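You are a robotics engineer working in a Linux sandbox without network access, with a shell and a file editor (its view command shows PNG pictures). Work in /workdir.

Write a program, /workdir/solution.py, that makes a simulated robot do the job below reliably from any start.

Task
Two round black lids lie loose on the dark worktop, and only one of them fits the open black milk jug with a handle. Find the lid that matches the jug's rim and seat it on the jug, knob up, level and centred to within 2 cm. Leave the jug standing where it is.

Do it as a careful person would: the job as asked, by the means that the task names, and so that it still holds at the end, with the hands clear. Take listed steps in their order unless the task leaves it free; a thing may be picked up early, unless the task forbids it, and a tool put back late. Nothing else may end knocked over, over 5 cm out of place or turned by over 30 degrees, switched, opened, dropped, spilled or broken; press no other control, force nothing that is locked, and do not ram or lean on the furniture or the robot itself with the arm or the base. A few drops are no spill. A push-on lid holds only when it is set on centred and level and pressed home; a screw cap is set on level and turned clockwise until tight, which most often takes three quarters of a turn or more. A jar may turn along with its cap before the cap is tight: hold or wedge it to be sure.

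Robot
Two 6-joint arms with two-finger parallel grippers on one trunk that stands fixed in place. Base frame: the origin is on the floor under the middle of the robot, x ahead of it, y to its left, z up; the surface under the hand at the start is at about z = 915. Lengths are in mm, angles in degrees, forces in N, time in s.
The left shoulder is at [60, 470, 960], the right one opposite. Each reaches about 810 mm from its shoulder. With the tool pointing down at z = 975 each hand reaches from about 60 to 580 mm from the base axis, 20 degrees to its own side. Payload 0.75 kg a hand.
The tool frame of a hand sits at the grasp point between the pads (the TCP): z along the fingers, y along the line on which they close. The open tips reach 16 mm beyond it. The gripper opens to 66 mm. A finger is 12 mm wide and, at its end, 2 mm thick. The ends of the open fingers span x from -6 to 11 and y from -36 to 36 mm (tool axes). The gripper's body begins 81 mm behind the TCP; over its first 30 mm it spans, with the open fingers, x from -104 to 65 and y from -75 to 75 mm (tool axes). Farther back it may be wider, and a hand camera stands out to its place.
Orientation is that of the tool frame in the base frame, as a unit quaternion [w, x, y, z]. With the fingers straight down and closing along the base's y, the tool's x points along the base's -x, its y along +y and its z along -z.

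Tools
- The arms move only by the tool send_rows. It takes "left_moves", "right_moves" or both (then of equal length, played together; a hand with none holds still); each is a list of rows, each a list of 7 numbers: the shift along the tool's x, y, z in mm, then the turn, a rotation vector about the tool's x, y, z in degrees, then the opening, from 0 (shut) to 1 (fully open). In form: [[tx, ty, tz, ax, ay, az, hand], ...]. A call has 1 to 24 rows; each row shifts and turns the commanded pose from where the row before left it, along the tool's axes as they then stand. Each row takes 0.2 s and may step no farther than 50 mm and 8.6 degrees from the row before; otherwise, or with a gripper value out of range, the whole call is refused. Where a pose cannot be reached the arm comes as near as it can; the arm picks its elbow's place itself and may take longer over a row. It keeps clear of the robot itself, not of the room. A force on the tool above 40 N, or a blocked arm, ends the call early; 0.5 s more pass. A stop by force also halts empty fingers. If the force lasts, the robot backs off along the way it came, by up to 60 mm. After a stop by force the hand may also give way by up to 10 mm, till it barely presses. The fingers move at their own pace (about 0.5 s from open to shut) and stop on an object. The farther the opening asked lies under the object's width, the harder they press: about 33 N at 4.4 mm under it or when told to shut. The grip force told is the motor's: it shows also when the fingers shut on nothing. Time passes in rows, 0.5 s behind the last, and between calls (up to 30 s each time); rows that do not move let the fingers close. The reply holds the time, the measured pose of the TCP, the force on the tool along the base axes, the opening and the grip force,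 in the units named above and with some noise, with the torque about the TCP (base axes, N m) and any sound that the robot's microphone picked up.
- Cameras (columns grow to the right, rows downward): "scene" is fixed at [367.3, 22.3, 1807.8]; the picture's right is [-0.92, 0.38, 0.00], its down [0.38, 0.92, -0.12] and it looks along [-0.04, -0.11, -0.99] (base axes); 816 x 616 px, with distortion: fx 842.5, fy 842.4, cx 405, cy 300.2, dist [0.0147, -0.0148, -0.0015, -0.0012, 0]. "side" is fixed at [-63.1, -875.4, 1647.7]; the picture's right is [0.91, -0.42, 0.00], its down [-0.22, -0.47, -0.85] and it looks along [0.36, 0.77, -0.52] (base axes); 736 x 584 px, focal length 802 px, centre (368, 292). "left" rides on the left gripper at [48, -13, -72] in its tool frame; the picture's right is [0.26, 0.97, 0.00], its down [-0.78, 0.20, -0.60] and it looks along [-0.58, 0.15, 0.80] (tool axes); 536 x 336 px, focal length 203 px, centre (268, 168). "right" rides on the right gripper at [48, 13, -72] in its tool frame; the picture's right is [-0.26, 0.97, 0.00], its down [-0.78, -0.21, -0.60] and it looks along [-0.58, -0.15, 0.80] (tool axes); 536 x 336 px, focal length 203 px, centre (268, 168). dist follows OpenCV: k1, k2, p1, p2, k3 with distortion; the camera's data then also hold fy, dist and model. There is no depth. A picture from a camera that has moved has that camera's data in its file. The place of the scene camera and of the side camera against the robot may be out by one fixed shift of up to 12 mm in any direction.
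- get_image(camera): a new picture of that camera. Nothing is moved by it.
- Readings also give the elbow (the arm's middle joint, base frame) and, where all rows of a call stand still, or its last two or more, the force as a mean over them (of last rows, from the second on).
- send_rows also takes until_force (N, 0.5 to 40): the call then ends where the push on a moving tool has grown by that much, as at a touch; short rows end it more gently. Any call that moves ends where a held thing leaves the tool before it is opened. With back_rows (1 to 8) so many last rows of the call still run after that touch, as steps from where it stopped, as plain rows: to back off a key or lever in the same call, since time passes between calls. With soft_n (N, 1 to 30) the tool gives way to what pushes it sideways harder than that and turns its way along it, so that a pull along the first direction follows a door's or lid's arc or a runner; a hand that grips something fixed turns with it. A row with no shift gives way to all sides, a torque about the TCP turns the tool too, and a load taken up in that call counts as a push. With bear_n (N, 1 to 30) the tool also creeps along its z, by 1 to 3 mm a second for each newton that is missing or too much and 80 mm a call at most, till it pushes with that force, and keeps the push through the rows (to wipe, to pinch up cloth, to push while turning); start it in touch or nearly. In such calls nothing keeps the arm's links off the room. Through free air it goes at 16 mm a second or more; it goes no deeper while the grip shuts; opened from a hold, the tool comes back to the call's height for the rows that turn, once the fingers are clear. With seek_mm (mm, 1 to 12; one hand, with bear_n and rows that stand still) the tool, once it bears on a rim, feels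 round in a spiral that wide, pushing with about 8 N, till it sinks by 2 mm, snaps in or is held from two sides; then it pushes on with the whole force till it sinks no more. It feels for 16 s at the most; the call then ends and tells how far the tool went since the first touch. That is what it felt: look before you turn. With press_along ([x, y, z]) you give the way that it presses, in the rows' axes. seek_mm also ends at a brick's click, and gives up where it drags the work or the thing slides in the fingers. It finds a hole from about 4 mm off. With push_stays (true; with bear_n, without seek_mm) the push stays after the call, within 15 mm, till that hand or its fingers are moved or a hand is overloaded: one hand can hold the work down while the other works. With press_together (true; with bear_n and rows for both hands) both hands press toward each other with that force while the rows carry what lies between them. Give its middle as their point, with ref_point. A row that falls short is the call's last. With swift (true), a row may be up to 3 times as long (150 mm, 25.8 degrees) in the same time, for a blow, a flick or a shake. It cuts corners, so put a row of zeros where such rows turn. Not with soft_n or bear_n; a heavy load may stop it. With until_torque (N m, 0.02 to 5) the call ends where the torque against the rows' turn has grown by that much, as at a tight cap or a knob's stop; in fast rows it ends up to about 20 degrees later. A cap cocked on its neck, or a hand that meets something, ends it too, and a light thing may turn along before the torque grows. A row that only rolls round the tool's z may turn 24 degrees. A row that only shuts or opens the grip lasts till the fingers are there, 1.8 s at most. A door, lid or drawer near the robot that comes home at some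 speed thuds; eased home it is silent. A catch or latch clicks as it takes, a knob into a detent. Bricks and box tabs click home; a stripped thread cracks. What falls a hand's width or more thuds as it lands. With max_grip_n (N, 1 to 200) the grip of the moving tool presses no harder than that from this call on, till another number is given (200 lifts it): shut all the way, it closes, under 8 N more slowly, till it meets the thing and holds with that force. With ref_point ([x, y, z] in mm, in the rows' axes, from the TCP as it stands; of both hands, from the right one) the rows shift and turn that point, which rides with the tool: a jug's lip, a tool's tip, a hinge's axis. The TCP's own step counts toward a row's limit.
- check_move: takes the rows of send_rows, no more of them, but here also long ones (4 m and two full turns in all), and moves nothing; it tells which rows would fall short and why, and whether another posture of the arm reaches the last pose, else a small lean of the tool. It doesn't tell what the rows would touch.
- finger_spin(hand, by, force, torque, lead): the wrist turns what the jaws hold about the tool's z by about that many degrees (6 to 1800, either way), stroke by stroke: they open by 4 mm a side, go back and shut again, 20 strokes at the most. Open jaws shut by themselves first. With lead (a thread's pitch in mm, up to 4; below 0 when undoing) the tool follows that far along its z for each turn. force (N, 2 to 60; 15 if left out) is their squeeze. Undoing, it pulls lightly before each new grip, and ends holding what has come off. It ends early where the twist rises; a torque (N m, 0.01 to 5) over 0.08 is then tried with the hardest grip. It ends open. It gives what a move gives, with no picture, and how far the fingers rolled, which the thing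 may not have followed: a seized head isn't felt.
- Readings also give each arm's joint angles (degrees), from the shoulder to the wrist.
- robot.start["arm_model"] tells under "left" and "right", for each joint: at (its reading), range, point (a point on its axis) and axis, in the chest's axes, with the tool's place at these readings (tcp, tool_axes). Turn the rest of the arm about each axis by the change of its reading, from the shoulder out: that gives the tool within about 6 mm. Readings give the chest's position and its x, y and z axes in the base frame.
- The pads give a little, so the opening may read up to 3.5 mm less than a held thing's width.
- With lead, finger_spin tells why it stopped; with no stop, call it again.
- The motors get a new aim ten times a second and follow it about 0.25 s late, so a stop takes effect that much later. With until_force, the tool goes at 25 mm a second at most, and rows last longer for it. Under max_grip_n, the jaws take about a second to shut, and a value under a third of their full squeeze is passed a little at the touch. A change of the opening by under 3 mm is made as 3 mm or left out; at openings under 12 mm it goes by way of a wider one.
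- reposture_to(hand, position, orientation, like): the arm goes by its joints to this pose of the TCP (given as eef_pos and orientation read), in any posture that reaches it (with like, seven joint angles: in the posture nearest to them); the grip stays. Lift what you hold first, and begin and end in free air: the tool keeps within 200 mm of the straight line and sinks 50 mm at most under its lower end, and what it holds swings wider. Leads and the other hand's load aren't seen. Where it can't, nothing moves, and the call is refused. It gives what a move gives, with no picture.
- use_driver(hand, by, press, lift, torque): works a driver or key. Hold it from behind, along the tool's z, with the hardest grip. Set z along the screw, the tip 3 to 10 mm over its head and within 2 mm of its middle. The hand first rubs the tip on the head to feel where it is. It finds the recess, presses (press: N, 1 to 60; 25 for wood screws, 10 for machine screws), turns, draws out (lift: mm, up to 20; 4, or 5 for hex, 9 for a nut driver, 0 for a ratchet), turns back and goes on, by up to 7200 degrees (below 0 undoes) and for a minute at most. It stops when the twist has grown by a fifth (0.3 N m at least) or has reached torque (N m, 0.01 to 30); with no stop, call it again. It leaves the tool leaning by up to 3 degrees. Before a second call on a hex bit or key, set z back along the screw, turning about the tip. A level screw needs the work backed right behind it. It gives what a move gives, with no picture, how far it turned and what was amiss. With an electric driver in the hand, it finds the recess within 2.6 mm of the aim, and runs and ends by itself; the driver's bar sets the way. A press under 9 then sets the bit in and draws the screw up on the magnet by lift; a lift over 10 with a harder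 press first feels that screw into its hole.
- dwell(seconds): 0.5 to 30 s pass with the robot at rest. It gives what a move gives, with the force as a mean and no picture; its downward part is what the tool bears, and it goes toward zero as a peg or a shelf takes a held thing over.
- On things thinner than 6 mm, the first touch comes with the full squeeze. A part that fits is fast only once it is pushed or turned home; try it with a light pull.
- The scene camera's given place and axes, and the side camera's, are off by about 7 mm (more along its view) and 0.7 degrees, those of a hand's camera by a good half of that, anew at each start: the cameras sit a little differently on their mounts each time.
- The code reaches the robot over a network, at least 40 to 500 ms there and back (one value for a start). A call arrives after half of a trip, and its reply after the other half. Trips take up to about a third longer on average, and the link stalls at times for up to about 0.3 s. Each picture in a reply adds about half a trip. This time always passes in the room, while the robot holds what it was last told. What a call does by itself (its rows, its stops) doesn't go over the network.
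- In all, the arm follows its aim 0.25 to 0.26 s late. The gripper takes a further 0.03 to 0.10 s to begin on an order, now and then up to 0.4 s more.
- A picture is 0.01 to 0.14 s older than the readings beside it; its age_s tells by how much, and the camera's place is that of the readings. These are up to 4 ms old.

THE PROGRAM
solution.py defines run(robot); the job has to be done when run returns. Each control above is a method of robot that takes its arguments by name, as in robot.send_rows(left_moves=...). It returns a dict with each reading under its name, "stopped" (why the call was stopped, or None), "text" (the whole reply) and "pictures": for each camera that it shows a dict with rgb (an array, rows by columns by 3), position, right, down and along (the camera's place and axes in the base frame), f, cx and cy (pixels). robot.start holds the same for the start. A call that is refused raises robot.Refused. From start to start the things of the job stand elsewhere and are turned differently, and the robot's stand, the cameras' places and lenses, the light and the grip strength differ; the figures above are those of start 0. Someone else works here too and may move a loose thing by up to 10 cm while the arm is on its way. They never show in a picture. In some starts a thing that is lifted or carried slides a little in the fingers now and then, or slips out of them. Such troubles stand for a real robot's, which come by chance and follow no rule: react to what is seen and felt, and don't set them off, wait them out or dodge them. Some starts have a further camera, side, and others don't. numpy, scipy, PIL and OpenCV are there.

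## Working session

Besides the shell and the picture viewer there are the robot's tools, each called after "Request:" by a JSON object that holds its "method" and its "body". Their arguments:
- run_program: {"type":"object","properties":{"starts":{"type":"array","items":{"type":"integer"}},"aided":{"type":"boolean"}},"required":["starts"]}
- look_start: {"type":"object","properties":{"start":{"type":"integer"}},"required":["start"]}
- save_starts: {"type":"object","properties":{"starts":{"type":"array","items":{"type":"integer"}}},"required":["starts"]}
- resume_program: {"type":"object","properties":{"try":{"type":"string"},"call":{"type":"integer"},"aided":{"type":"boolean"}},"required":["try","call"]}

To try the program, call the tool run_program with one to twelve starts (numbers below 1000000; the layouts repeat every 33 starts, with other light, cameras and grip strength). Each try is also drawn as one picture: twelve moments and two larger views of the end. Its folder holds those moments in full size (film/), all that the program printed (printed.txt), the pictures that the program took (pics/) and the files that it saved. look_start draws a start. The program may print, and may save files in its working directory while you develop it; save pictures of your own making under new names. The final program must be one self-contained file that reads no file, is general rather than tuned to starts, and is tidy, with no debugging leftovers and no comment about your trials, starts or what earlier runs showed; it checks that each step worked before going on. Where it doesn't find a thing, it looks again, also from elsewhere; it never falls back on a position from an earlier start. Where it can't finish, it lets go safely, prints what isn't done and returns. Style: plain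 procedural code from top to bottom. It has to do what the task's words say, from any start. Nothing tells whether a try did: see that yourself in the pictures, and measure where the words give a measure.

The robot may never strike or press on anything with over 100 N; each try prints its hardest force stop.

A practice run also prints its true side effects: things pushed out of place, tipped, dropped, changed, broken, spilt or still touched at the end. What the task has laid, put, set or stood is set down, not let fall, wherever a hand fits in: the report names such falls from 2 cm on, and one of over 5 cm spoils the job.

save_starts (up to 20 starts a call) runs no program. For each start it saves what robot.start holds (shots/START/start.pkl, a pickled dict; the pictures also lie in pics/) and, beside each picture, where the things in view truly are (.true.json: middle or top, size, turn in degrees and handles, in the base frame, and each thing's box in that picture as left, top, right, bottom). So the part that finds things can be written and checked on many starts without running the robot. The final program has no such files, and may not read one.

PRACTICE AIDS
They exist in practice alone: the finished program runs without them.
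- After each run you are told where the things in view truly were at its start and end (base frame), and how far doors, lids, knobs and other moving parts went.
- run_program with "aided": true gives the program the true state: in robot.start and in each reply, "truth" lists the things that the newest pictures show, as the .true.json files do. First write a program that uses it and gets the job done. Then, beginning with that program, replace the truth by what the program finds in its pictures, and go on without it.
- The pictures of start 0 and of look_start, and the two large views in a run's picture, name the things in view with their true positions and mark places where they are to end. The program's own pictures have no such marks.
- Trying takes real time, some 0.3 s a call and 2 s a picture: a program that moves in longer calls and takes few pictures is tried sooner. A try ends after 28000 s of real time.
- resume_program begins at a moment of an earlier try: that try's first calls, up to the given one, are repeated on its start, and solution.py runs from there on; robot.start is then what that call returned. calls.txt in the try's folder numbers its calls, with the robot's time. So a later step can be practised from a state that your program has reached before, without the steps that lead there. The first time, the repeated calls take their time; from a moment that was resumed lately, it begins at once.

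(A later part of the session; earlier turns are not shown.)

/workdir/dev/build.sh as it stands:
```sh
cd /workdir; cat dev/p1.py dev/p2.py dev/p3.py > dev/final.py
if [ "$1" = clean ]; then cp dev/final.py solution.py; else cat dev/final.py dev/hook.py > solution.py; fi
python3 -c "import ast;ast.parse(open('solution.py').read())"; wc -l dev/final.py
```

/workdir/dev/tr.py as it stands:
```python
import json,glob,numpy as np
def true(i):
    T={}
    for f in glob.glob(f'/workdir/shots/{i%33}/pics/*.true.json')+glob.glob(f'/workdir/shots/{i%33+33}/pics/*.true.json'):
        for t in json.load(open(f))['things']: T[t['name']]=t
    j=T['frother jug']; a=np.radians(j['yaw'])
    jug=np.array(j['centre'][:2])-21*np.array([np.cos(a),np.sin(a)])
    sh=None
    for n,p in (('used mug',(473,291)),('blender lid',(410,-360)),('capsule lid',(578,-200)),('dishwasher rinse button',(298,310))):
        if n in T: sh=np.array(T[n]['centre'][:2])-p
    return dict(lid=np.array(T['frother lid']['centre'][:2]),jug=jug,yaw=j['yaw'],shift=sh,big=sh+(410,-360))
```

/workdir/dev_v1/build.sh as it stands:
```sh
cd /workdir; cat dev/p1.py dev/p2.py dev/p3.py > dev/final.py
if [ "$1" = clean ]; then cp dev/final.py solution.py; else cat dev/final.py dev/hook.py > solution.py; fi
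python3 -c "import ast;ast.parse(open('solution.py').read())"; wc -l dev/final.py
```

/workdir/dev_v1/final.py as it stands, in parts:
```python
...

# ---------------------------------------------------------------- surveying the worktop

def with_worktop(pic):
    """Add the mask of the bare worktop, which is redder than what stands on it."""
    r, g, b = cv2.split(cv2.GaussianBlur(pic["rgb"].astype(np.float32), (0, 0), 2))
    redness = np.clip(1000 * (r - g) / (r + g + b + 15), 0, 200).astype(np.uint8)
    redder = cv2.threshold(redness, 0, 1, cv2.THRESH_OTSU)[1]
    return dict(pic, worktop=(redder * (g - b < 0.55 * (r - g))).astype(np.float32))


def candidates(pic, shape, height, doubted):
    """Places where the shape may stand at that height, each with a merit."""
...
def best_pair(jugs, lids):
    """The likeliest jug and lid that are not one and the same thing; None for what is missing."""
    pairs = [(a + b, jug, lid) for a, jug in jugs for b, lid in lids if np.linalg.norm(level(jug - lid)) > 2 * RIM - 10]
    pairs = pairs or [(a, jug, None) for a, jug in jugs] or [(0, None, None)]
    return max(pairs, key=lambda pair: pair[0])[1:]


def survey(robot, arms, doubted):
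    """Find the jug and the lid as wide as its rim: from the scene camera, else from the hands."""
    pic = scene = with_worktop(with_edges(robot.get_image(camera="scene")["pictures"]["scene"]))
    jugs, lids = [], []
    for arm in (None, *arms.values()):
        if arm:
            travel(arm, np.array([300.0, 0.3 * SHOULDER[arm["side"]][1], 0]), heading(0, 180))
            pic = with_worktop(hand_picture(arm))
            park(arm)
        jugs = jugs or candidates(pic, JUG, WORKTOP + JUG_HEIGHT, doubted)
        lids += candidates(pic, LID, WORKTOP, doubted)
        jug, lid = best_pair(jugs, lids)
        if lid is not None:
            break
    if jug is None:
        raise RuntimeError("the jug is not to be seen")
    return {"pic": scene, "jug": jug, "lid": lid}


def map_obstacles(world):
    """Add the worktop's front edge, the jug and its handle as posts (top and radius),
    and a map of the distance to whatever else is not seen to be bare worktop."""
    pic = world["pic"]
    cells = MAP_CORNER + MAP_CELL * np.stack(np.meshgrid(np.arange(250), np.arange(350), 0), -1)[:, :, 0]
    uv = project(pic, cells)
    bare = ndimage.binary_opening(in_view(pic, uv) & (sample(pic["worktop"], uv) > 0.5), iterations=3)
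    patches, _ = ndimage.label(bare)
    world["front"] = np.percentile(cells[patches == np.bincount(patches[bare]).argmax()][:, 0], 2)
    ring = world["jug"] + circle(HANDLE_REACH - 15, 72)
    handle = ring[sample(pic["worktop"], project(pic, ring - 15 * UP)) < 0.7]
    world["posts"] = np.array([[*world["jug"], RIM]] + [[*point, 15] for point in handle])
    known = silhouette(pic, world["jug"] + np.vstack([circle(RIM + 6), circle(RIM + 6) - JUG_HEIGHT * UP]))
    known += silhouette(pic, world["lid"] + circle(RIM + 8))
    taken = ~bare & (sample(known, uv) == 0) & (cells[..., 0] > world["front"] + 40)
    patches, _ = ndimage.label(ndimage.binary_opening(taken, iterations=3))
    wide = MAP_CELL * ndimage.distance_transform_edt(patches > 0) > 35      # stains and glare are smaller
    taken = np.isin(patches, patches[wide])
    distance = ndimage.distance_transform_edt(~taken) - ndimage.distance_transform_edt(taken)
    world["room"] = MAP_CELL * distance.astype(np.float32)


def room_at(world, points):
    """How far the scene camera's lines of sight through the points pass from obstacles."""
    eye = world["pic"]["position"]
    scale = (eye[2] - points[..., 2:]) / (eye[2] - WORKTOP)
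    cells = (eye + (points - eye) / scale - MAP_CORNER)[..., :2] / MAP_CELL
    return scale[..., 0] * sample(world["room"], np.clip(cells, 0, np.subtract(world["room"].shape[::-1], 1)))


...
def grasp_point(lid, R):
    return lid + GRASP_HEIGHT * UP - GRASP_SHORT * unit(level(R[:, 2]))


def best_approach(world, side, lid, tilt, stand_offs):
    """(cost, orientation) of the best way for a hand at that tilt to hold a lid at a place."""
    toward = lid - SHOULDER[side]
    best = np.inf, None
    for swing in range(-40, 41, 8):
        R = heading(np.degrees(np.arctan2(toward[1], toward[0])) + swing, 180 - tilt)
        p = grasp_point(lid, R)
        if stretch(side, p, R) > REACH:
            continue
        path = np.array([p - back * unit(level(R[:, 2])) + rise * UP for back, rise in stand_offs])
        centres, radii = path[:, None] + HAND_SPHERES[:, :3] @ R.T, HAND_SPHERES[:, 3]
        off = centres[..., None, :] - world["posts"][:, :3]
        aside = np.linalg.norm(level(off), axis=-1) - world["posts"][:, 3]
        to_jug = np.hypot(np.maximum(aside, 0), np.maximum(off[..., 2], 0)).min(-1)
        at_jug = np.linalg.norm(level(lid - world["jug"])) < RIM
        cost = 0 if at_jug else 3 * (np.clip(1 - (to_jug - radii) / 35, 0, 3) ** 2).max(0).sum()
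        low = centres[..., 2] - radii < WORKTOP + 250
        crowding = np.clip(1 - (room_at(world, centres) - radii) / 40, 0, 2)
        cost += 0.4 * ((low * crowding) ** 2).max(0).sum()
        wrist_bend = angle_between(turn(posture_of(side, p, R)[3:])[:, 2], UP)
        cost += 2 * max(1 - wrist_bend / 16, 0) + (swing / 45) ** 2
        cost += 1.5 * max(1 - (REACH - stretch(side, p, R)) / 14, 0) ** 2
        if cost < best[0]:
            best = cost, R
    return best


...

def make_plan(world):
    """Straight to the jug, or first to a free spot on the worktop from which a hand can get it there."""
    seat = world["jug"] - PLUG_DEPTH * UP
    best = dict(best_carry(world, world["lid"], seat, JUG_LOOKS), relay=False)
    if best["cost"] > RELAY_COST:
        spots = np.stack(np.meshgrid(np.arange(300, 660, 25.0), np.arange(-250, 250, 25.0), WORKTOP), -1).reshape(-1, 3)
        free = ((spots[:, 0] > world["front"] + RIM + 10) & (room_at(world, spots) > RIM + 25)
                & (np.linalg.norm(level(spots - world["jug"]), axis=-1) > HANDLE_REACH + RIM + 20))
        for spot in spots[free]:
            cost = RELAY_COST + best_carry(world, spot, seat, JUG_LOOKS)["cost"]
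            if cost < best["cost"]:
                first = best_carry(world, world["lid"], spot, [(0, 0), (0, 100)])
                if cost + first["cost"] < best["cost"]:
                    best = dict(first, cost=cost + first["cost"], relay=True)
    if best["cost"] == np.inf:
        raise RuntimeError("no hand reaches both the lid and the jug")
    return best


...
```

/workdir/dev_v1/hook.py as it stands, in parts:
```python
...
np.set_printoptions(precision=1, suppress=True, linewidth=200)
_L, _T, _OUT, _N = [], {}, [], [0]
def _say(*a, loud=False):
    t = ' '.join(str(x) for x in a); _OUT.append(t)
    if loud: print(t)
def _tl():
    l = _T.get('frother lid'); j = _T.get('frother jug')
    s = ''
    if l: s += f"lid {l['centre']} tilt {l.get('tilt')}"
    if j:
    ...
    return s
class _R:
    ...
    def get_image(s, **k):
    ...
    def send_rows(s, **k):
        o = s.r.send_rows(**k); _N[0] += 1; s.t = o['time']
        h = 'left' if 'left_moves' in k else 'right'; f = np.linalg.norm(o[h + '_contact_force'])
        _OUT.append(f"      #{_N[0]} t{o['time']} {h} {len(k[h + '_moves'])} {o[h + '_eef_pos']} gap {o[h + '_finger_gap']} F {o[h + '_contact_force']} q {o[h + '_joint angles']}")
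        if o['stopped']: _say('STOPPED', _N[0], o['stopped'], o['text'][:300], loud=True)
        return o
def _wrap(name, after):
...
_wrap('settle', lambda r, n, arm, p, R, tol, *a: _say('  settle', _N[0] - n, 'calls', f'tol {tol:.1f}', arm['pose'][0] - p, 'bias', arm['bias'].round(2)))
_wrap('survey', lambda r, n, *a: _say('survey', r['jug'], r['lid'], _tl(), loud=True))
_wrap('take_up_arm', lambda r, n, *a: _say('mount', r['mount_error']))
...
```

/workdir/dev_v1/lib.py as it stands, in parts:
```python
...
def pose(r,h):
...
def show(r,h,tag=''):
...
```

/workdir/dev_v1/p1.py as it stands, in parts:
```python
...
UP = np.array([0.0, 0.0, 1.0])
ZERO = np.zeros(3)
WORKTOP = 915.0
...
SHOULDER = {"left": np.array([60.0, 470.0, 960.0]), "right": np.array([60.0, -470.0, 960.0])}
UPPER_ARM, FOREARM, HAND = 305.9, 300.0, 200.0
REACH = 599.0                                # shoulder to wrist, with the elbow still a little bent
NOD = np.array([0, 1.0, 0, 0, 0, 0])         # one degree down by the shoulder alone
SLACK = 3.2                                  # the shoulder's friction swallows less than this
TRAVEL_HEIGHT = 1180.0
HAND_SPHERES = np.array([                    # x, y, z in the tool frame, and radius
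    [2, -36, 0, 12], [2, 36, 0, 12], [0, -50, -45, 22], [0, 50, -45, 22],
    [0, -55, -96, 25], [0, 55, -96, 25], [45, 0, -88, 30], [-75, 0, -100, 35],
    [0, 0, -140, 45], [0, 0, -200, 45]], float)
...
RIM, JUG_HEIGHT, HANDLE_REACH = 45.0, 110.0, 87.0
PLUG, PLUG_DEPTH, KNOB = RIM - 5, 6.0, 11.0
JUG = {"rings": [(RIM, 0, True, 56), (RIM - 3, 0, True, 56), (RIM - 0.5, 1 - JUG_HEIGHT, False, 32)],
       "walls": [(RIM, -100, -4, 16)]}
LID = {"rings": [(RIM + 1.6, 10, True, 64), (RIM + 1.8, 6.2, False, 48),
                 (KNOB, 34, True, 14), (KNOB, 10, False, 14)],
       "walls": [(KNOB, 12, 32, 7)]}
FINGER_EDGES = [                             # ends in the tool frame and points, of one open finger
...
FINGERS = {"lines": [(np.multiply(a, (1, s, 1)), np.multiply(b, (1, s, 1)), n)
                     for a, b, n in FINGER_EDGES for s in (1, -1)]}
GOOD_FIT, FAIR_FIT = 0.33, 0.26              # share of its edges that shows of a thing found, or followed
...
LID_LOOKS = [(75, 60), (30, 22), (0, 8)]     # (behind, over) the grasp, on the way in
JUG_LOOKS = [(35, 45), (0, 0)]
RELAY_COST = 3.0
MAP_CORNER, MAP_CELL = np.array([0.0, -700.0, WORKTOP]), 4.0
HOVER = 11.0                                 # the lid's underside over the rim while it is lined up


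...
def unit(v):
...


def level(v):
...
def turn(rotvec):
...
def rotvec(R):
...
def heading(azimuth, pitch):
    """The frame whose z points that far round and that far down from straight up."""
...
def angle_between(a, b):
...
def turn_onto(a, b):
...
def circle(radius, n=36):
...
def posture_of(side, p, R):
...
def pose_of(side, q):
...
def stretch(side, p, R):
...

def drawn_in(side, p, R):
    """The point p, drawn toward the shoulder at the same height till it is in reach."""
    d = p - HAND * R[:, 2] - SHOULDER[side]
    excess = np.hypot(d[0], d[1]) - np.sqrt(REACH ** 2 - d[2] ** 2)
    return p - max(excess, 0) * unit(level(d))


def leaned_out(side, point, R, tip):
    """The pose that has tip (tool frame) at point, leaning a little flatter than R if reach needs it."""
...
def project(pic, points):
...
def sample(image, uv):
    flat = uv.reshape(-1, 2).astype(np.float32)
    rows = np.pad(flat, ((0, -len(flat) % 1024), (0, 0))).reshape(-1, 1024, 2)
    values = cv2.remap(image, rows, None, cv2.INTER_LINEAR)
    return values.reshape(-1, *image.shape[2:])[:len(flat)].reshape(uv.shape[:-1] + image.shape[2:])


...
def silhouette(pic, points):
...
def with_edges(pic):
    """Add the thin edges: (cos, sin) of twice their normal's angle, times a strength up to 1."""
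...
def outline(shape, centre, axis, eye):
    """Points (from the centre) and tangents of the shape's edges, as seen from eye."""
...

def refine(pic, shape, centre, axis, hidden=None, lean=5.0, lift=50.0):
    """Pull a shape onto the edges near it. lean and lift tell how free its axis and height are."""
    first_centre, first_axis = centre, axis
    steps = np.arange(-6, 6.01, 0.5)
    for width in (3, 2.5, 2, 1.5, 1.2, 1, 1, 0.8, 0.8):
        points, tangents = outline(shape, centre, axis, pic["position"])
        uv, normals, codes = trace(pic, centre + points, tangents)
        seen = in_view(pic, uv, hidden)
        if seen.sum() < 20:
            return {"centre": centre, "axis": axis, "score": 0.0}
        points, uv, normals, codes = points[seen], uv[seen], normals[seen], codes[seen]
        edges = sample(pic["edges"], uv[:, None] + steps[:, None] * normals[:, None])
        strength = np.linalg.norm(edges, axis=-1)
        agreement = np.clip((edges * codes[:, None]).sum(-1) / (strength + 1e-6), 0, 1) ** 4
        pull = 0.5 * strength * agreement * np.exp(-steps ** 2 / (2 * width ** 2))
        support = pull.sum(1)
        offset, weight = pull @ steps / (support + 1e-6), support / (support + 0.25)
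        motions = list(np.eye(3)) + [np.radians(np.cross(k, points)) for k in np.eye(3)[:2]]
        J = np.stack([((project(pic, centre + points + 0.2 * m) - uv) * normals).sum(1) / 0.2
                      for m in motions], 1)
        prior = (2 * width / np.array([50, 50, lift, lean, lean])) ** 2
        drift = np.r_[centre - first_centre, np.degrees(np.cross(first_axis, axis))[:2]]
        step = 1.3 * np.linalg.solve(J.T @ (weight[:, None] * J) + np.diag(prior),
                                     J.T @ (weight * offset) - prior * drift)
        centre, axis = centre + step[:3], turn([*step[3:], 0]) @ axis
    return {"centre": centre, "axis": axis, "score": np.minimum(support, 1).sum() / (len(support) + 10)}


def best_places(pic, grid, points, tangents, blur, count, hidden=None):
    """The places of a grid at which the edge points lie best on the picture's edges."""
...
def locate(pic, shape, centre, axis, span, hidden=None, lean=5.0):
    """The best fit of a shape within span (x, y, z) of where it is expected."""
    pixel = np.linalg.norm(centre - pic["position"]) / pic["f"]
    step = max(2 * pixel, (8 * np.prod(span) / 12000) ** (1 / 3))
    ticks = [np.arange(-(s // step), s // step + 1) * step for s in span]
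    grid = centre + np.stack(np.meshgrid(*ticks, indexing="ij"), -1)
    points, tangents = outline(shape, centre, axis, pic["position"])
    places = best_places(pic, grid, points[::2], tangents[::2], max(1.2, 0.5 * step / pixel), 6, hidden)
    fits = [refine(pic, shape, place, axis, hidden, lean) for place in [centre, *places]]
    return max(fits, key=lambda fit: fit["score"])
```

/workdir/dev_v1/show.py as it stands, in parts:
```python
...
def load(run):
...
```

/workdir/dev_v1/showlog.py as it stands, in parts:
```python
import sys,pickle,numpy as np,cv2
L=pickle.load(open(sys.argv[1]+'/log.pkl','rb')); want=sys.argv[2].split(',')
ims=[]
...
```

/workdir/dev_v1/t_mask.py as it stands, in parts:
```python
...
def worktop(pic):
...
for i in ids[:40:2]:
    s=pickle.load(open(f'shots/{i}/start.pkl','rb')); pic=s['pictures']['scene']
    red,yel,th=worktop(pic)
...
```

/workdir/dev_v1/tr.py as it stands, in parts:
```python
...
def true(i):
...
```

```bash
cd /workdir; python3 - <<'E'
s=open('dev/p1.py').read()
def rep(a,b):
    global s
    assert s.count(a)==1,a
    s=s.replace(a,b)
rep('''NOD = np.array([0, 1.0, 0, 0, 0, 0])         # one degree down by the shoulder alone
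SLACK = 3.2                                  # the shoulder's friction swallows less than this
TRAVEL_HEIGHT = 1180.0
''','''EASY_REACH = 540.0                           # beyond this the joints' friction may read as a stop by force
NOD = np.array([0, 1.0, 0, 0, 0, 0])         # one degree down by the shoulder alone
HOP = 4.5                                    # a rise of the shoulder that its friction cannot swallow
MOST_BIAS = np.array([1, 2.5, 3, 2, 2, 2])   # a joint that trails by more is held up by something
TRAVEL_HEIGHT, CARRY_HEIGHT = 1210.0, 1105.0
PADS = np.array([2.5, 0, 6.6])               # where the fingers press on a knob, in the tool frame
''')
rep('''"walls": [(KNOB, 12, 32, 7)]}''','''"walls": [(KNOB, 12, 32, 7), (RIM + 2, 6.6, 9.4, 3)]}''')
rep('''JUG_LOOKS = [(35, 45), (0, 0)]
RELAY_COST = 3.0
MAP_CORNER, MAP_CELL = np.array([0.0, -700.0, WORKTOP]), 4.0
HOVER = 11.0                                 # the lid's underside over the rim while it is lined up
''','''JUG_LOOKS = [(35, 45), (10, 30)]
HOVER = 12.0                                 # the lid's underside over the rim while it is lined up
PECKS = (0, -1.5, 1.5, 0, -3, 3)             # how far beyond the rim's middle each try sets the lid
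RELAY_COST = 3.0
MAP_CORNER, MAP_CELL = np.array([0.0, -700.0, WORKTOP]), 4.0
''')
rep('''def drawn_in(side, p, R):''','''def drawn_in(side, p, R, reach=REACH):''')
rep('''np.sqrt(REACH ** 2 - d[2] ** 2)
    return p - max(excess, 0) * unit(level(d))
''','''np.sqrt(reach ** 2 - d[2] ** 2)
    return p - max(excess, 0) * unit(level(d))


def overhead(side, p, R):
    return drawn_in(side, level(p) + TRAVEL_HEIGHT * UP, R, EASY_REACH)
''')
rep('''def refine(pic, shape, centre, axis, hidden=None, lean=5.0, lift=50.0):
    """Pull a shape onto the edges near it. lean and lift tell how free its axis and height are."""
    first_centre, first_axis = centre, axis
    steps = np.arange(-6, 6.01, 0.5)
''','''def refine(pic, shape, centre, axis, shifts, turns, hidden=None):
    """Pull a shape onto the edges near it. The shifts and turns tell how it may well have moved."""
    steps, drift = np.arange(-6, 6.01, 0.5), np.zeros(len(shifts) + len(turns))
''')
rep('''        motions = list(np.eye(3)) + [np.radians(np.cross(k, points)) for k in np.eye(3)[:2]]
        J = np.stack([((project(pic, centre + points + 0.2 * m) - uv) * normals).sum(1) / 0.2
                      for m in motions], 1)
        prior = (2 * width / np.array([50, 50, lift, lean, lean])) ** 2
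        drift = np.r_[centre - first_centre, np.degrees(np.cross(first_axis, axis))[:2]]
        step = 1.3 * np.linalg.solve(J.T @ (weight[:, None] * J) + np.diag(prior),
                                     J.T @ (weight * offset) - prior * drift)
        centre, axis = centre + step[:3], turn([*step[3:], 0]) @ axis
''','''        motions = [*shifts, *(np.radians(np.cross(spin, points)) for spin in turns)]
        J = np.array([250 * ((project(pic, centre + points + m / 250) - uv) * normals).sum(1) for m in motions])
        prior = 4 * width ** 2
        step = 1.3 * np.linalg.solve(J * weight @ J.T + prior * np.eye(len(J)), J @ (weight * offset) - prior * drift)
        centre, axis, drift = centre + step[:3] @ shifts, turn(step[3:] @ turns) @ axis, drift + step
''')
rep('''refine(pic, shape, place, axis, hidden, lean) for place''','''refine(pic, shape, place, axis, 50 * np.eye(3), lean * np.eye(3)[:2], hidden) for place''')
open('dev/p1.py','w').write(s)
E
cat > dev/p2.py <<'E'
# ---------------------------------------------------------------- moving an arm

def take_up_arm(robot, side):
    """An arm's state. Its camera's true place is found from the open fingers in its picture.

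    offset and tilt turn a pose in the scene camera's picture into this arm's readings, once it is gauged.
    """
    arm = {"robot": robot, "side": side, "grip": 1.0, "bias": 0.5 * NOD,
           "gauged": False, "offset": ZERO, "tilt": np.eye(3)}
    read(arm, robot.start)
    p, R = arm["aim"] = arm["pose"]
    pic = with_edges(robot.start["pictures"][side])
    pic.update({key: R.T @ pic[key] for key in ("right", "down", "along")}, position=R.T @ (pic["position"] - p))
    fingers = locate(pic, FINGERS, ZERO, UP, (11, 11, 11), lean=0.01)
    arm["mount_error"] = fingers["centre"] if fingers["score"] > GOOD_FIT else ZERO
    return arm


def read(arm, reply):
    w, x, y, z = reply[arm["side"] + "_orientation"]
    arm["pose"] = np.array(reply[arm["side"] + "_eef_pos"]), Rotation.from_quat([x, y, z, w]).as_matrix()
    arm["gap"] = reply[arm["side"] + "_finger_gap"]


def glide(arm, goal, step):
    """Turn all joints evenly to a posture and come to rest. Tells why the robot stopped short, if it did."""
    side = arm["side"]
    start, (p, R) = posture_of(side, *arm["aim"]), pose_of(side, goal)
    length = max(1.3 * np.linalg.norm(p - arm["aim"][0]), 5 * np.linalg.norm(rotvec(arm["aim"][1].T @ R)),
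                 10 * abs(goal - start)[0], 6 * abs(goal - start).max())
    poses = [pose_of(side, q) for q in np.linspace(start, goal, int(length / step) + 2)] + [(p, R)]
    rows = [np.r_[R0.T @ (p1 - p0), rotvec(R0.T @ R1), arm["grip"]].round(5).tolist()
            for (p0, R0), (p1, R1) in zip(poses, poses[1:])]
    for first in range(0, len(rows), 24):
        reply = arm["robot"].send_rows(**{side + "_moves": rows[first:first + 24]})
        read(arm, reply)
        arm["aim"] = arm["pose"] if reply["stopped"] else poses[min(first + 24, len(rows))]
        if reply["stopped"]:
            return reply["stopped"]
    return None


def move(arm, p, R, step=30.0):
    """Go to a pose. After a stop by force it goes on more slowly: once, or more often with the arm stretched."""
    side = arm["side"]
    for stops in range(12):
        stopped = glide(arm, posture_of(side, p, R), min(step, 15.0) if stops else step)
        if not stopped:
            return
        if "force" not in stopped or (stops and stretch(side, *arm["pose"]) < EASY_REACH):
            break
    raise RuntimeError(f"the {side} arm was {stopped}")


def set_grip(arm, opening):
    arm["grip"] = opening
    move(arm, *arm["aim"])


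def nod(arm, degrees, step=18.0):
    """Lower the hand (or raise it, below 0) by the shoulder alone; friction holds the other joints."""
    move(arm, *pose_of(arm["side"], posture_of(arm["side"], *arm["aim"]) + degrees * NOD), step)


def degrees_per_mm(side, point):
    return np.degrees(1 / np.linalg.norm(level(point - SHOULDER[side])))


def settle(arm, p, R, tolerance, tip=ZERO):
    """Bring tip (tool frame) to where the pose puts it, correcting the soft joints by their readings.

    The shoulder always arrives from above, so that its friction acts the same way each time.
    """
    side = arm["side"]
    goal, per_mm = posture_of(side, p, R), degrees_per_mm(side, p)
    aim, error = goal + arm["bias"] - 0.2 * NOD, goal - posture_of(side, *arm["pose"])
    for _ in range(10):
        if error[1] < -(1.5 + tolerance) * per_mm:
            nod(arm, -HOP)
            move(arm, *pose_of(side, aim - HOP * NOD))
        else:
            aim[1] = max(aim[1], posture_of(side, *arm["aim"])[1])
        move(arm, *pose_of(side, aim), 24.0)
        now = posture_of(side, *arm["pose"])
        arm["bias"] = np.clip(aim - now, -MOST_BIAS, MOST_BIAS)
        high = (arm["pose"][0] + arm["pose"][1] @ tip - p - R @ tip)[2]
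        lowered, lowered_R = pose_of(side, now + high * per_mm * NOD)
        miss = np.linalg.norm(level(lowered + lowered_R @ tip - p - R @ tip))
        if miss < tolerance and abs(high) < 1.5 + tolerance:
            return
        error = high * per_mm * NOD if miss < tolerance else goal - now
        aim = now + arm["bias"] + 0.8 * error
    if np.hypot(miss, high) > 8 + tolerance:
        raise RuntimeError(f"the {side} hand does not get to {p.round()}")


def stand_off(arm, p, R, back, rise, tolerance):
    """Settle that far behind and over the pose."""
    point = p - back * unit(level(R[:, 2])) + rise * UP
    settle(arm, drawn_in(arm["side"], point, R), R, tolerance)


def lift(arm):
    """Up by the shoulder, till the hand and a lid in it would clear the jug."""
    p = arm["pose"][0]
    nod(arm, -HOP - max(CARRY_HEIGHT + arm["offset"][2] - p[2], 30) * degrees_per_mm(arm["side"], p))


def withdraw(arm):
    if arm["pose"][0][2] < TRAVEL_HEIGHT - 70:
        lift(arm)
        move(arm, overhead(arm["side"], *arm["aim"]), arm["aim"][1])


def travel(arm, p, R):
    withdraw(arm)
    move(arm, overhead(arm["side"], p, R), R)


def park(arm):
    """Back near the shoulder, out of the scene camera's view of the worktop."""
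    place = np.array([180.0, 0.85 * SHOULDER[arm["side"]][1], 1180.0])
    if np.linalg.norm(arm["aim"][0] - place) > 1:
        withdraw(arm)
        move(arm, place, heading(0, 180))


def hand_picture(arm):
    pic = with_edges(arm["robot"].get_image(camera=arm["side"])["pictures"][arm["side"]])
    return dict(pic, position=pic["position"] - arm["pose"][1] @ arm["mount_error"])


E
python3 - <<'E'
s=open('/workdir/dev_v1/p2.py').read()
s=s[s.index('# ---------------------------------------------------------------- surveying'):]
def rep(a,b):
    global s
    assert s.count(a)==1,a
    s=s.replace(a,b)
a=s.index('def survey('); b=s.index('def map_obstacles(')
s=s[:a]+'''def survey(robot, arms, world):
    """Find the jug and the lid as wide as its rim: from the scene camera, else from the hands."""
    pic = world["pic"] = with_worktop(with_edges(robot.get_image(camera="scene")["pictures"]["scene"]))
    seat = world.get("seat")                 # known once the lid has been taken to the jug
    if seat is not None:
        for _, lid in candidates(pic, LID, seat[2], []):
            if np.linalg.norm(lid - seat) < 25:
                return world.update(lid=lid, on_jug=True)
    jugs, lids = [], []
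    for arm in (None, *arms.values()):
        if arm:
            travel(arm, np.array([380.0, 0.3 * SHOULDER[arm["side"]][1], 0]), heading(0, 160))
            pic = with_worktop(hand_picture(arm))
            park(arm)
        jugs = jugs or candidates(pic, JUG, WORKTOP + JUG_HEIGHT, world["doubted"])
        lids += candidates(pic, LID, WORKTOP, world["doubted"])
        jug, lid = best_pair(jugs, lids)
        if lid is not None:
            return world.update(jug=jug, lid=lid, on_jug=False)
    if seat is None:
        raise RuntimeError(f"the {'jug' if jug is None else 'lid'} is not to be seen")
    return world.update(lid=seat, on_jug=True)


'''+s[b:]
a=s.index('def best_approach('); b=s.index('def make_plan(')
s=s[:a]+'''def crowding(world, side, path, R):
    """A cost for how near hand and forearm come to obstacles along a path of the TCP."""
    q = posture_of(side, path[0], R)
    forearm = -HAND * R[:, 2] - np.outer([70, 140], heading(q[0], q[1] + q[2])[:, 2])
    centres = path[:, None] + np.vstack([HAND_SPHERES[:, :3] @ R.T, forearm])
    radii = np.r_[HAND_SPHERES[:, 3], 35, 35]
    room = np.where(centres[..., 2] - radii < TRAVEL_HEIGHT - 30, room_at(world, centres) - radii, np.inf)
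    cost = (0.3 * np.clip(1 - room.min(0) / 40, 0, 2) ** 2 + np.clip(1 - room.min(0) / 15, 0, 3) ** 2 / 2).sum()
    if path[:, 2].min() < world["jug"][2]:
        off = centres[..., None, :] - world["posts"][:, :3]
        aside = np.linalg.norm(level(off), axis=-1) - world["posts"][:, 3]
        room = np.hypot(np.maximum(aside, 0), np.maximum(off[..., 2], 0)).min(-1) - radii
        cost += 3 * (np.clip(1 - room.min(0) / 30, 0, 3) ** 2).sum()
    return cost


def best_approach(world, arm, lid, tilt, stand_offs):
    """(cost, orientation as read) of the best way for a hand at that tilt to hold a lid at a place."""
    side, best = arm["side"], (np.inf, None)
    toward = lid - SHOULDER[side]
    for swing in sorted(range(-56, 57, 8), key=abs):
        R = heading(np.degrees(np.arctan2(toward[1], toward[0])) + swing, 180 - tilt)
        p = grasp_point(lid, R)
        as_read = p + arm["offset"], arm["tilt"] @ R
        strain = max(stretch(side, *as_read) - EASY_REACH, 0) / (REACH - EASY_REACH)
        cost = (swing / 50) ** 2 + 2.5 * strain ** 5
        if strain > 1.4 or cost > best[0]:
            continue
        wrist_bend = angle_between(turn(posture_of(side, *as_read)[3:])[:, 2], UP)
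        path = np.array([p - back * unit(level(R[:, 2])) + rise * UP for back, rise in stand_offs])
        path = np.vstack([path[::-1], np.linspace(path[0], overhead(side, path[0], R), 5)[1:]])
        cost += 2 * max(1 - wrist_bend / 16, 0) + crowding(world, side, path, R)
        if cost < best[0]:
            best = cost, as_read[1]
    return best


def best_carry(world, arms, source, target, target_stand_offs):
    """The best arm, tilt and orientations for taking the lid from source to target."""
    plans = []
    for arm in arms.values():
        for tilt in (55, 58, 61):
            pick_cost, pick_R = best_approach(world, arm, source, tilt, LID_LOOKS + [(0, 100), (0, 0)])
            put_cost, put_R = best_approach(world, arm, target, tilt, target_stand_offs + [(0, 0)])
            plans.append({"cost": pick_cost + put_cost + (tilt - 55) / 4, "arm": arm,
                          "pick_R": pick_R, "put_R": put_R, "target": target})
    return min(plans, key=lambda plan: plan["cost"])


def make_plan(world, arms):
    """Straight to the jug, or first to a free spot on the worktop from which a hand can get it there."""
    seat = world["jug"] - PLUG_DEPTH * UP
    best = dict(best_carry(world, arms, world["lid"], seat, JUG_LOOKS), relay=False)
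    if best["cost"] > RELAY_COST + best_carry(world, arms, seat, seat, JUG_LOOKS)["cost"] / 2:
        spots = np.stack(np.meshgrid(np.arange(300, 680, 25.0), np.arange(-250, 250, 25.0), WORKTOP), -1).reshape(-1, 3)
        free = ((spots[:, 0] > world["front"] + RIM + 30) & (room_at(world, spots) > RIM + 25)
                & (np.linalg.norm(level(spots - world["jug"]), axis=-1) > HANDLE_REACH + RIM + 15))
        for spot in spots[free]:
            cost = RELAY_COST + best_carry(world, arms, spot, seat, JUG_LOOKS)["cost"]
            if cost < best["cost"]:
                first = best_carry(world, arms, world["lid"], spot, [(0, 160), (0, 100)])
                if cost + first["cost"] < best["cost"]:
                    best = dict(first, cost=cost + first["cost"], relay=True)
    if best["cost"] == np.inf:
        raise RuntimeError("no hand reaches both the lid and the jug")
    return best


'''
open('/workdir/dev/p2.py','a').write(s)
E
cat > dev/p3.py <<'E'
# ---------------------------------------------------------------- the steps of the job

def gauge(arm, world):
    """Look at the jug from near by, to learn how this arm's readings differ from the scene camera's."""
    side = arm["side"]
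    shape, centre = (LID, world["lid"]) if world["on_jug"] else (JUG, world["jug"])
    toward = unit(level(centre - SHOULDER[side]))
    R = heading(np.degrees(np.arctan2(toward[1], toward[0])), 125)
    p = drawn_in(side, centre - 65 * toward + 85 * UP, R, EASY_REACH)
    travel(arm, p, R)
    move(arm, p, R)
    fit = locate(hand_picture(arm), shape, centre, UP, (50, 50, 30))
    if fit["score"] < GOOD_FIT or angle_between(fit["axis"], UP) > 15:
        world["doubted"].append(centre)
        raise RuntimeError("the jug is not where the scene camera saw it")
    p, tilt = arm["pose"][0], turn_onto(UP, fit["axis"])
    arm.update(gauged=True, tilt=tilt, offset=p + tilt.T @ (fit["centre"] - p) - centre)


def holds_knob(arm):
    return arm["grip"] == 0 and abs(arm["gap"] - 2 * KNOB) < 5


def grip_knob(arm, lid):
    p, R = arm["pose"]
    arm["gripped"] = arm["held"] = R.T @ (lid["centre"] - p) * (1, 0, 1), unit(R.T @ lid["axis"] * (1, 0, 1))
    set_grip(arm, 0.0)
    if not holds_knob(arm):
        raise RuntimeError(f"the fingers shut to {arm['gap']} mm, not on the knob")


def pick(arm, world, R):
    """Close in on the lid by the hand's camera, grip its knob and lift it."""
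    lid, level_R = {"centre": world["lid"] + arm["offset"], "axis": arm["tilt"] @ UP}, arm["tilt"].T @ R
    p = grasp_point(lid["centre"], R)
    travel(arm, p - LID_LOOKS[0][0] * unit(level(R[:, 2])), R)
    for (back, rise), span in zip(LID_LOOKS, ((32, 32, 20), (14, 14, 14), (8, 8, 8))):
        stand_off(arm, p, R, back, rise, 1.5 + back / 20)
        lid = locate(hand_picture(arm), LID, lid["centre"], lid["axis"], span)
        if lid["score"] < (GOOD_FIT if back else FAIR_FIT) or angle_between(lid["axis"], UP) > 15:
            world["doubted"].append(world["lid"])
            raise RuntimeError("the lid is not where it was seen")
        tilt = turn_onto(UP, lid["axis"])
        p, R = leaned_out(arm["side"], lid["centre"] + tilt @ grasp_point(ZERO, level_R), tilt @ level_R, ZERO)
    settle(arm, p, R, 1.5)
    arm["taken_from"] = arm["pose"]
    grip_knob(arm, lid)
    lift(arm)
    if not holds_knob(arm):
        raise RuntimeError("the lid has left the fingers")


def set_down(arm, p, R):
    """Carry the lifted lid over a pose, lower it till the hand stops following, and let go."""
    stand_off(arm, p, R, 0, CARRY_HEIGHT + arm["offset"][2] - p[2], 15)
    stand_off(arm, p, R, 0, 25, 4)
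    top = arm["pose"][0][2]
    for lowered in range(6, 60, 6):
        nod(arm, 6 * degrees_per_mm(arm["side"], p), 8.0)
        if lowered - (top - arm["pose"][0][2]) > 10:
            break
    set_grip(arm, 1.0)


def see_held_lid(arm, pic):
    """Where the lid is in the fingers; since it was gripped it may have slid along its knob and swung."""
    p, R = arm["pose"]
    across, fits = R[:, 1], []
    for degrees in range(-15, 16, 3):
        swung = turn(degrees * across) @ R
        centre, axis = p + R @ PADS + swung @ (arm["gripped"][0] - PADS), swung @ arm["gripped"][1]
        ahead = np.cross(across, axis)
        grid = centre + np.arange(-18, 5, 0.7)[:, None, None] * axis + np.arange(-2, 3)[:, None] * across
        shifts, turns = np.array([5 * axis, 2 * across, 1.5 * ahead]), np.array([2 * across, 0.7 * ahead])
        fits += [refine(pic, LID, place, axis, shifts, turns)
                 for place in best_places(pic, grid, *outline(LID, centre, axis, pic["position"]), 1.2, 2)]
    lid = max(fits, key=lambda fit: fit["score"])
    if lid["score"] < FAIR_FIT:
        raise RuntimeError("the lid is not to be seen in the fingers")
    arm["held"] = R.T @ (lid["centre"] - p), R.T @ lid["axis"]
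    return lid


def see_lid_and_rim(arm, rim, span):
    """Both from one picture; the rim is None if it does not show."""
    if not holds_knob(arm):
        raise RuntimeError("the lid has left the fingers")
    pic = hand_picture(arm)
    lid = see_held_lid(arm, pic)
    body = np.vstack([circle(RIM + 3) + 10 * UP, circle(RIM + 3) + 5 * UP, circle(PLUG + 1), circle(KNOB) + 34 * UP])
    hidden = silhouette(pic, lid["centre"] + body @ turn_onto(UP, lid["axis"]).T)
    rim = locate(pic, JUG, rim["centre"], rim["axis"], span, hidden)
    return lid, (rim if rim["score"] > FAIR_FIT and angle_between(rim["axis"], arm["tilt"] @ UP) < 8 else None)


def carry_to_jug(arm, jug, R):
    """Bring the lifted lid to where its hand's camera sees the rim under it."""
    expected = {"centre": jug + arm["offset"], "axis": arm["tilt"] @ UP}
    for back, rise in JUG_LOOKS:
        stand_off(arm, grasp_point(expected["centre"] - PLUG_DEPTH * UP, R), R, back, rise, 4)
        lid, rim = see_lid_and_rim(arm, expected, (24, 24, 14))
        if rim and rim["score"] > GOOD_FIT:
            return lid, rim
    arm["gauged"] = False
    raise RuntimeError("the jug's rim is not where it was seen")


def descent(side, point, rim):
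    """How a point moves for each mm that the shoulder lowers it, in the hand's picture."""
    across = np.cross(UP, point - SHOULDER[side])
    way = turn_onto(UP, rim["axis"]) @ np.cross(across, point - SHOULDER[side])
    return way / -(way @ rim["axis"])


def line_up(arm, lid, rim, beyond):
    """Hover with the lid level and so placed that lowering it by the shoulder takes it into the rim."""
    side, R = arm["side"], arm["pose"][1]
    beyond = beyond * unit(np.cross(R[:, 1], rim["axis"]))
    for _ in range(6):
        if angle_between(R @ arm["held"][1], rim["axis"]) > 1.5:
            R = turn_onto(R @ arm["held"][1], rim["axis"]) @ R
        over = rim["centre"] + beyond - HOVER * descent(side, rim["centre"], rim)
        settle(arm, *leaned_out(side, over, R, arm["held"][0]), 0.7, arm["held"][0])
        lid, rim = see_lid_and_rim(arm, rim, (7, 7, 7))
        if rim is None:
            raise RuntimeError("the jug's rim is not to be seen under the lid")
        height = (lid["centre"] - rim["centre"]) @ rim["axis"]
        miss = np.linalg.norm(lid["centre"] + height * descent(side, lid["centre"], rim) - rim["centre"] - beyond)
        if miss < 1.1 and height < HOVER + 6 and angle_between(lid["axis"], rim["axis"]) < 5:
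            break
    return lid, rim


def plug_depth(lid, rim):
    """How far the highest point of the plug's lower edge is under the rim."""
    slant = np.radians(angle_between(lid["axis"], rim["axis"]))
    return (rim["centre"] - lid["centre"]) @ rim["axis"] - PLUG * np.sin(slant)


def put_in(arm, lid, rim):
    """Lower the held lid into the rim and let go, taking it up again whenever it lands on the edge."""
    for beyond in PECKS:
        lid, rim = line_up(arm, lid, rim, beyond)
        drop = (lid["centre"] - rim["centre"]) @ rim["axis"] + PLUG_DEPTH + 3
        nod(arm, drop * degrees_per_mm(arm["side"], arm["pose"][0]), 5.0)
        lid = see_held_lid(arm, hand_picture(arm))
        if plug_depth(lid, rim) < 0.5:
            continue
        set_grip(arm, 1.0)
        lid = see_held_lid(arm, hand_picture(arm))
        if plug_depth(lid, rim) > 2:
            return
        grip_knob(arm, lid)
    raise RuntimeError("the lid does not go into the rim")


def move_lid(arms, world):
    """Take the lid onto the jug, or to a spot in better reach. Tells whether it went into the rim."""
    map_obstacles(world)
    while True:
        plan = make_plan(world, arms)
        arm = plan["arm"]
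        for other in arms.values():
            if other is not arm:
                park(other)
        if arm["gauged"]:
            break
        gauge(arm, world)
    pick(arm, world, plan["pick_R"])
    if plan["relay"]:
        set_down(arm, grasp_point(plan["target"] + arm["offset"], plan["put_R"]), plan["put_R"])
        print(f"The {arm['side']} hand set the lid down at {plan['target'][:2]}, in better reach.")
        return False
    world["seat"] = plan["target"]
    put_in(arm, *carry_to_jug(arm, world["jug"], plan["put_R"]))
    return True


def clear_hands(arms):
    """Put a held lid back where it was taken, open the hands and park them."""
    for arm in arms.values():
        for _ in range(3):
            try:
                if holds_knob(arm):
                    lift(arm)
                    set_down(arm, *arm["taken_from"])
                elif arm["grip"] < 1:
                    set_grip(arm, 1.0)
                park(arm)
                break
            except (RuntimeError, arm["robot"].Refused) as trouble:
                print(f"While clearing the hands, {trouble}.")


def run(robot):
    arms = {side: take_up_arm(robot, side) for side in SHOULDER}
    world, went_in = {"doubted": []}, False
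    for _ in range(10):
        clear_hands(arms)
        try:
            survey(robot, arms, world)
            if went_in and world["on_jug"]:
                print("The lid is seated on the jug.")
                return
            went_in = move_lid(arms, world)
        except (RuntimeError, robot.Refused) as trouble:
            went_in = False
            print(f"Looking again, as {trouble}.")
    clear_hands(arms)
    print("The lid is in the jug's rim." if went_in else "Not done: the lid is not seated on the jug.")
E
python3 - <<'E'
s=open('/workdir/dev/hook.py').read()
a=s.index("_wrap('survey'")
s=s[:a].replace("o['stopped'], o['text'][:300], loud=True)","h, o['stopped'][8:15], o['stopped'][28:75], 'el', o[h + '_joint angles'][3] - 11.3, loud='force' not in o['stopped'] or o[h + '_joint angles'][3] > 64); _S[0] += 1").replace("_L, _T, _OUT, _N = [], {}, [], [0]","_L, _T, _OUT, _N, _S = [], {}, [], [0], [0]")
s+='''_wrap('survey', lambda r, n, rob, arms, w: _say('survey', _N[0], w['jug'], w['lid'], w['on_jug'], _tl(), loud=True))
_wrap('take_up_arm', lambda r, n, *a: _say('mount', r['mount_error']))
_wrap('gauge', lambda r, n, arm, w: _say('gauged', arm['side'], arm['offset'], rotvec(arm['tilt']), loud=True))
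def _pl(r, n, w, arms):
    arm = r['arm']
    def d(x, R): return f"az {np.degrees(np.arctan2(R[1,2],R[0,2])):.0f} el {posture_of(arm['side'],grasp_point(x+arm['offset'],R),R)[2]:.0f}"
    _say('plan', arm['side'], f"t {180-angle_between((arm['tilt'].T@r['pick_R'])[:,2],UP):.0f} cost {r['cost']:.1f}", 'RELAY' if r['relay'] else '', d(w['lid'], r['pick_R']), '->', d(r['target'], r['put_R']), loud=arm['gauged'])
_wrap('make_plan', _pl)
_wrap('grip_knob', lambda r, n, arm, *a: _say('picked', _N[0], 'gap', arm['gap'], 'held', arm['held'][0]))
def _hl(r, n, arm, pic):
    _L[-1]['fits'].append(('LID', r)); _L[-1]['pic']['position'] = pic['position']
    _say('   fit', _N[0], 'LID', r['centre'], 'ax', np.degrees(r['axis'][:2]), f"{r['score']:.2f}", _tl())
    _say('   held', arm['held'][0], f"slid {(arm['held'][0]-arm['gripped'][0])@arm['gripped'][1]:.1f} swung {angle_between(arm['held'][1],arm['gripped'][1]):.1f}")
_wrap('see_held_lid', _hl)
def _lu(r, n, arm, *a):
    lid, rim = r[:2]; h = (lid['centre'] - rim['centre']) @ rim['axis']
    _say('lined up', _N[0] - n, 'calls h', round(h, 1), 'miss', (lid['centre'] + h * descent(arm['side'], lid['centre'], rim) - rim['centre'])[:2], 'tilt', round(angle_between(lid['axis'], rim['axis']), 1), f"{lid['score']:.2f} {rim['score']:.2f} slid {(arm['held'][0]-arm['gripped'][0])@arm['gripped'][1]:.0f}", loud=True)
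_wrap('line_up', _lu)
def _pd(r, n, lid, rim):
    l = _T.get('frother lid'); _say('depth', _N[0], round(r, 1), 'tilt', round(angle_between(lid['axis'], rim['axis']), 1), l and (l['centre'][2], l['tilt']), loud=True)
_wrap('plug_depth', _pd)
_run = run
def run(robot):
    r = _R(robot)
    try: _run(r)
    finally:
        print('time', r.t, 'calls', _N[0], 'pics', len(_L), 'stops', _S[0])
        open('log.txt', 'w').write('\\n'.join(_OUT)); _pk.dump(_L, open('log.pkl', 'wb'))
'''
open('/workdir/dev/hook.py','w').write(s)
E
sh dev/build.sh; grep -n STOPPED dev/hook.py; ls runs/010_start46/film runs/010_start46/pics | head -30
```

```text
776 dev/final.py
28:        if o['stopped']: _say('STOPPED', _N[0], h, o['stopped'][8:15], o['stopped'][28:75], 'el', o[h + '_joint angles'][3] - 11.3, loud='force' not in o['stopped'] or o[h + '_joint angles'][3] > 64); _S[0] += 1
runs/010_start46/film:
00_0s.png
01_15s.png
02_36s.png
03_55s.png
04_71s.png
05_88s.png
06_99s.png
07_116s.png
08_136s.png
09_163s.png
10_191s.png
11_219s.png

runs/010_start46/pics:
000_left.json
000_left.png
000_right.json
000_right.png
000_scene.json
000_scene.png
000_side.json
000_side.png
004_scene.json
004_scene.png
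008_left.json
008_left.png
015_right.json
015_right.png
018_right.json
```

```bash
cd /workdir; python3 - <<'E'
s=open('dev/p3.py').read()
s=s.replace('''                if holds_knob(arm):
                    lift(arm)
                    set_down(arm, *arm["taken_from"])
''','''                if holds_knob(arm):
                    lift(arm)
                if holds_knob(arm):
                    set_down(arm, *arm["taken_from"])
''')
open('dev/p3.py','w').write(s)
s=open('dev/p2.py').read()
s=s.replace('''RELAY_COST + best_carry(world, arms, seat, seat, JUG_LOOKS)["cost"] / 2:''','RELAY_COST:')
open('dev/p2.py','w').write(s)
E
cat runs/010_start46/pics/004_scene.json | head -c 600; echo
cat > dev/t_onjug.py <<'E'
import sys,glob,json,pickle,re; sys.path.insert(0,'dev')
exec(open('dev/p1.py').read()+open('dev/p2.py').read())
from tr import true
from multiprocessing import Pool
np.set_printoptions(precision=0,suppress=True)
def film(run):
    s=int(run.split('start')[1]); L=pickle.load(open(run+'/log.pkl','rb')); pic=[e for e in L if e['cam']=='scene'][0]['pic']
    pic=with_worktop(with_edges(dict(pic,rgb=cv2.imread(sorted(glob.glob(run+'/film/*.png'))[-1])[:,:,::-1].copy())))
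    t=true(s); f=lambda c:[(round(m,2),int(np.linalg.norm(x[:2]-t['jug']))) for m,x in c]
    return f"{run} {pic['rgb'].shape} onjug {f(candidates(pic,LID,1019.,[]))} lids {f(candidates(pic,LID,915.,[]))} jugs {f(candidates(pic,JUG,1025.,[]))}"
def start(i):
    pic=with_worktop(with_edges(pickle.load(open(f'shots/{i}/start.pkl','rb'))['pictures']['scene'])); t=true(i)
    c=[(round(m,2),int(np.linalg.norm(x[:2]-t['jug']))) for m,x in candidates(pic,LID,1019.,[])]
    J,Ls=candidates(pic,JUG,1025.,[]),candidates(pic,LID,915.,[]); jug,lid=best_pair(J,Ls)
    e=lambda x,k: 999 if x is None else int(np.linalg.norm(x[:2]-t[k]))
    return i,[x for x in c if x[1]<50],e(jug,'jug'),e(lid,'lid'),max([m for m,x in Ls if e(x,'lid')<35]+[0]),max([m for m,x in Ls if e(x,'lid')>35 and e(x,'jug')>60]+[0])
with Pool(2) as p:
    for r in p.imap(film,[r for r in sorted(glob.glob('runs/009*')+glob.glob('runs/010*'))]): print(r.replace('np.float64','').replace('np.float32',''))
    R=p.map(start,sorted(int(x.split('/')[1]) for x in glob.glob('shots/*')))
print('open jug taken as lidded',[(r[0],r[1]) for r in R if r[1]]); print('bad',[(r[0],r[2],r[3]) for r in R if max(r[2:4])>35])
print('lid merit',np.percentile([r[4] for r in R],[0,5,10,25,50,100]).round(2).tolist(),'false',sorted(round(float(r[5]),2) for r in R)[-6:])
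E
OMP_NUM_THREADS=1 python3 dev/t_onjug.py
```

```text
{"position": [291.0, -221.9, 1757.3], "right": [0.9938, -0.1113, 0.0], "down": [-0.1063, -0.9489, -0.2971], "along": [0.0331, 0.2952, -0.9549], "f": 842.5, "cx": 405.0, "cy": 300.2, "fy": 842.4, "dist": [0.0147, -0.0148, -0.0015, -0.0012, 0], "model": "radial", "age_s": 0.053}
runs/009_start13 (400, 640, 3) onjug [((0.4), 399)] lids [((0.34), 463), ((0.34), 463)] jugs [((0.33), 401)]
runs/009_start24 (400, 640, 3) onjug [((0.53), 483)] lids [((0.37), 553), ((0.37), 553)] jugs []
runs/010_start1 (400, 640, 3) onjug [] lids [] jugs []
runs/010_start18 (400, 640, 3) onjug [((0.39), 464)] lids [] jugs []
runs/010_start19 (400, 640, 3) onjug [((0.51), 380)] lids [] jugs []
runs/010_start23 (400, 640, 3) onjug [((0.51), 336)] lids [((0.39), 363)] jugs []
runs/010_start3 (400, 640, 3) onjug [((0.41), 422), ((0.33), 251)] lids [((0.52), 480)] jugs []
runs/010_start46 (400, 640, 3) onjug [] lids [] jugs []
runs/010_start48 (400, 640, 3) onjug [((0.58), 203)] lids [] jugs []
runs/010_start6 (400, 640, 3) onjug [((0.52), 311)] lids [] jugs []
open jug taken as lidded [(1, [(np.float64(0.38), 8)]), (3, [(np.float64(0.38), 11)]), (17, [(np.float64(0.33), 7)]), (24, [(np.float64(0.33), 4)]), (30, [(np.float64(0.34), 15)]), (33, [(np.float64(0.36), 15)]), (34, [(np.float64(0.35), 3)]), (53, [(np.float64(0.34), 7)]), (55, [(np.float64(0.4), 19), (np.float64(0.4), 19)]), (65, [(np.float64(0.33), 5)]), (66, [(np.float64(0.35), 5)]), (82, [(np.float64(0.37), 23)])]
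bad [(40, 7, 999)]
lid merit [0.0, 0.45, 0.54, 0.58, 0.61, 0.69] false [0.35, 0.38, 0.4, 0.46, 0.48, 0.51]
```

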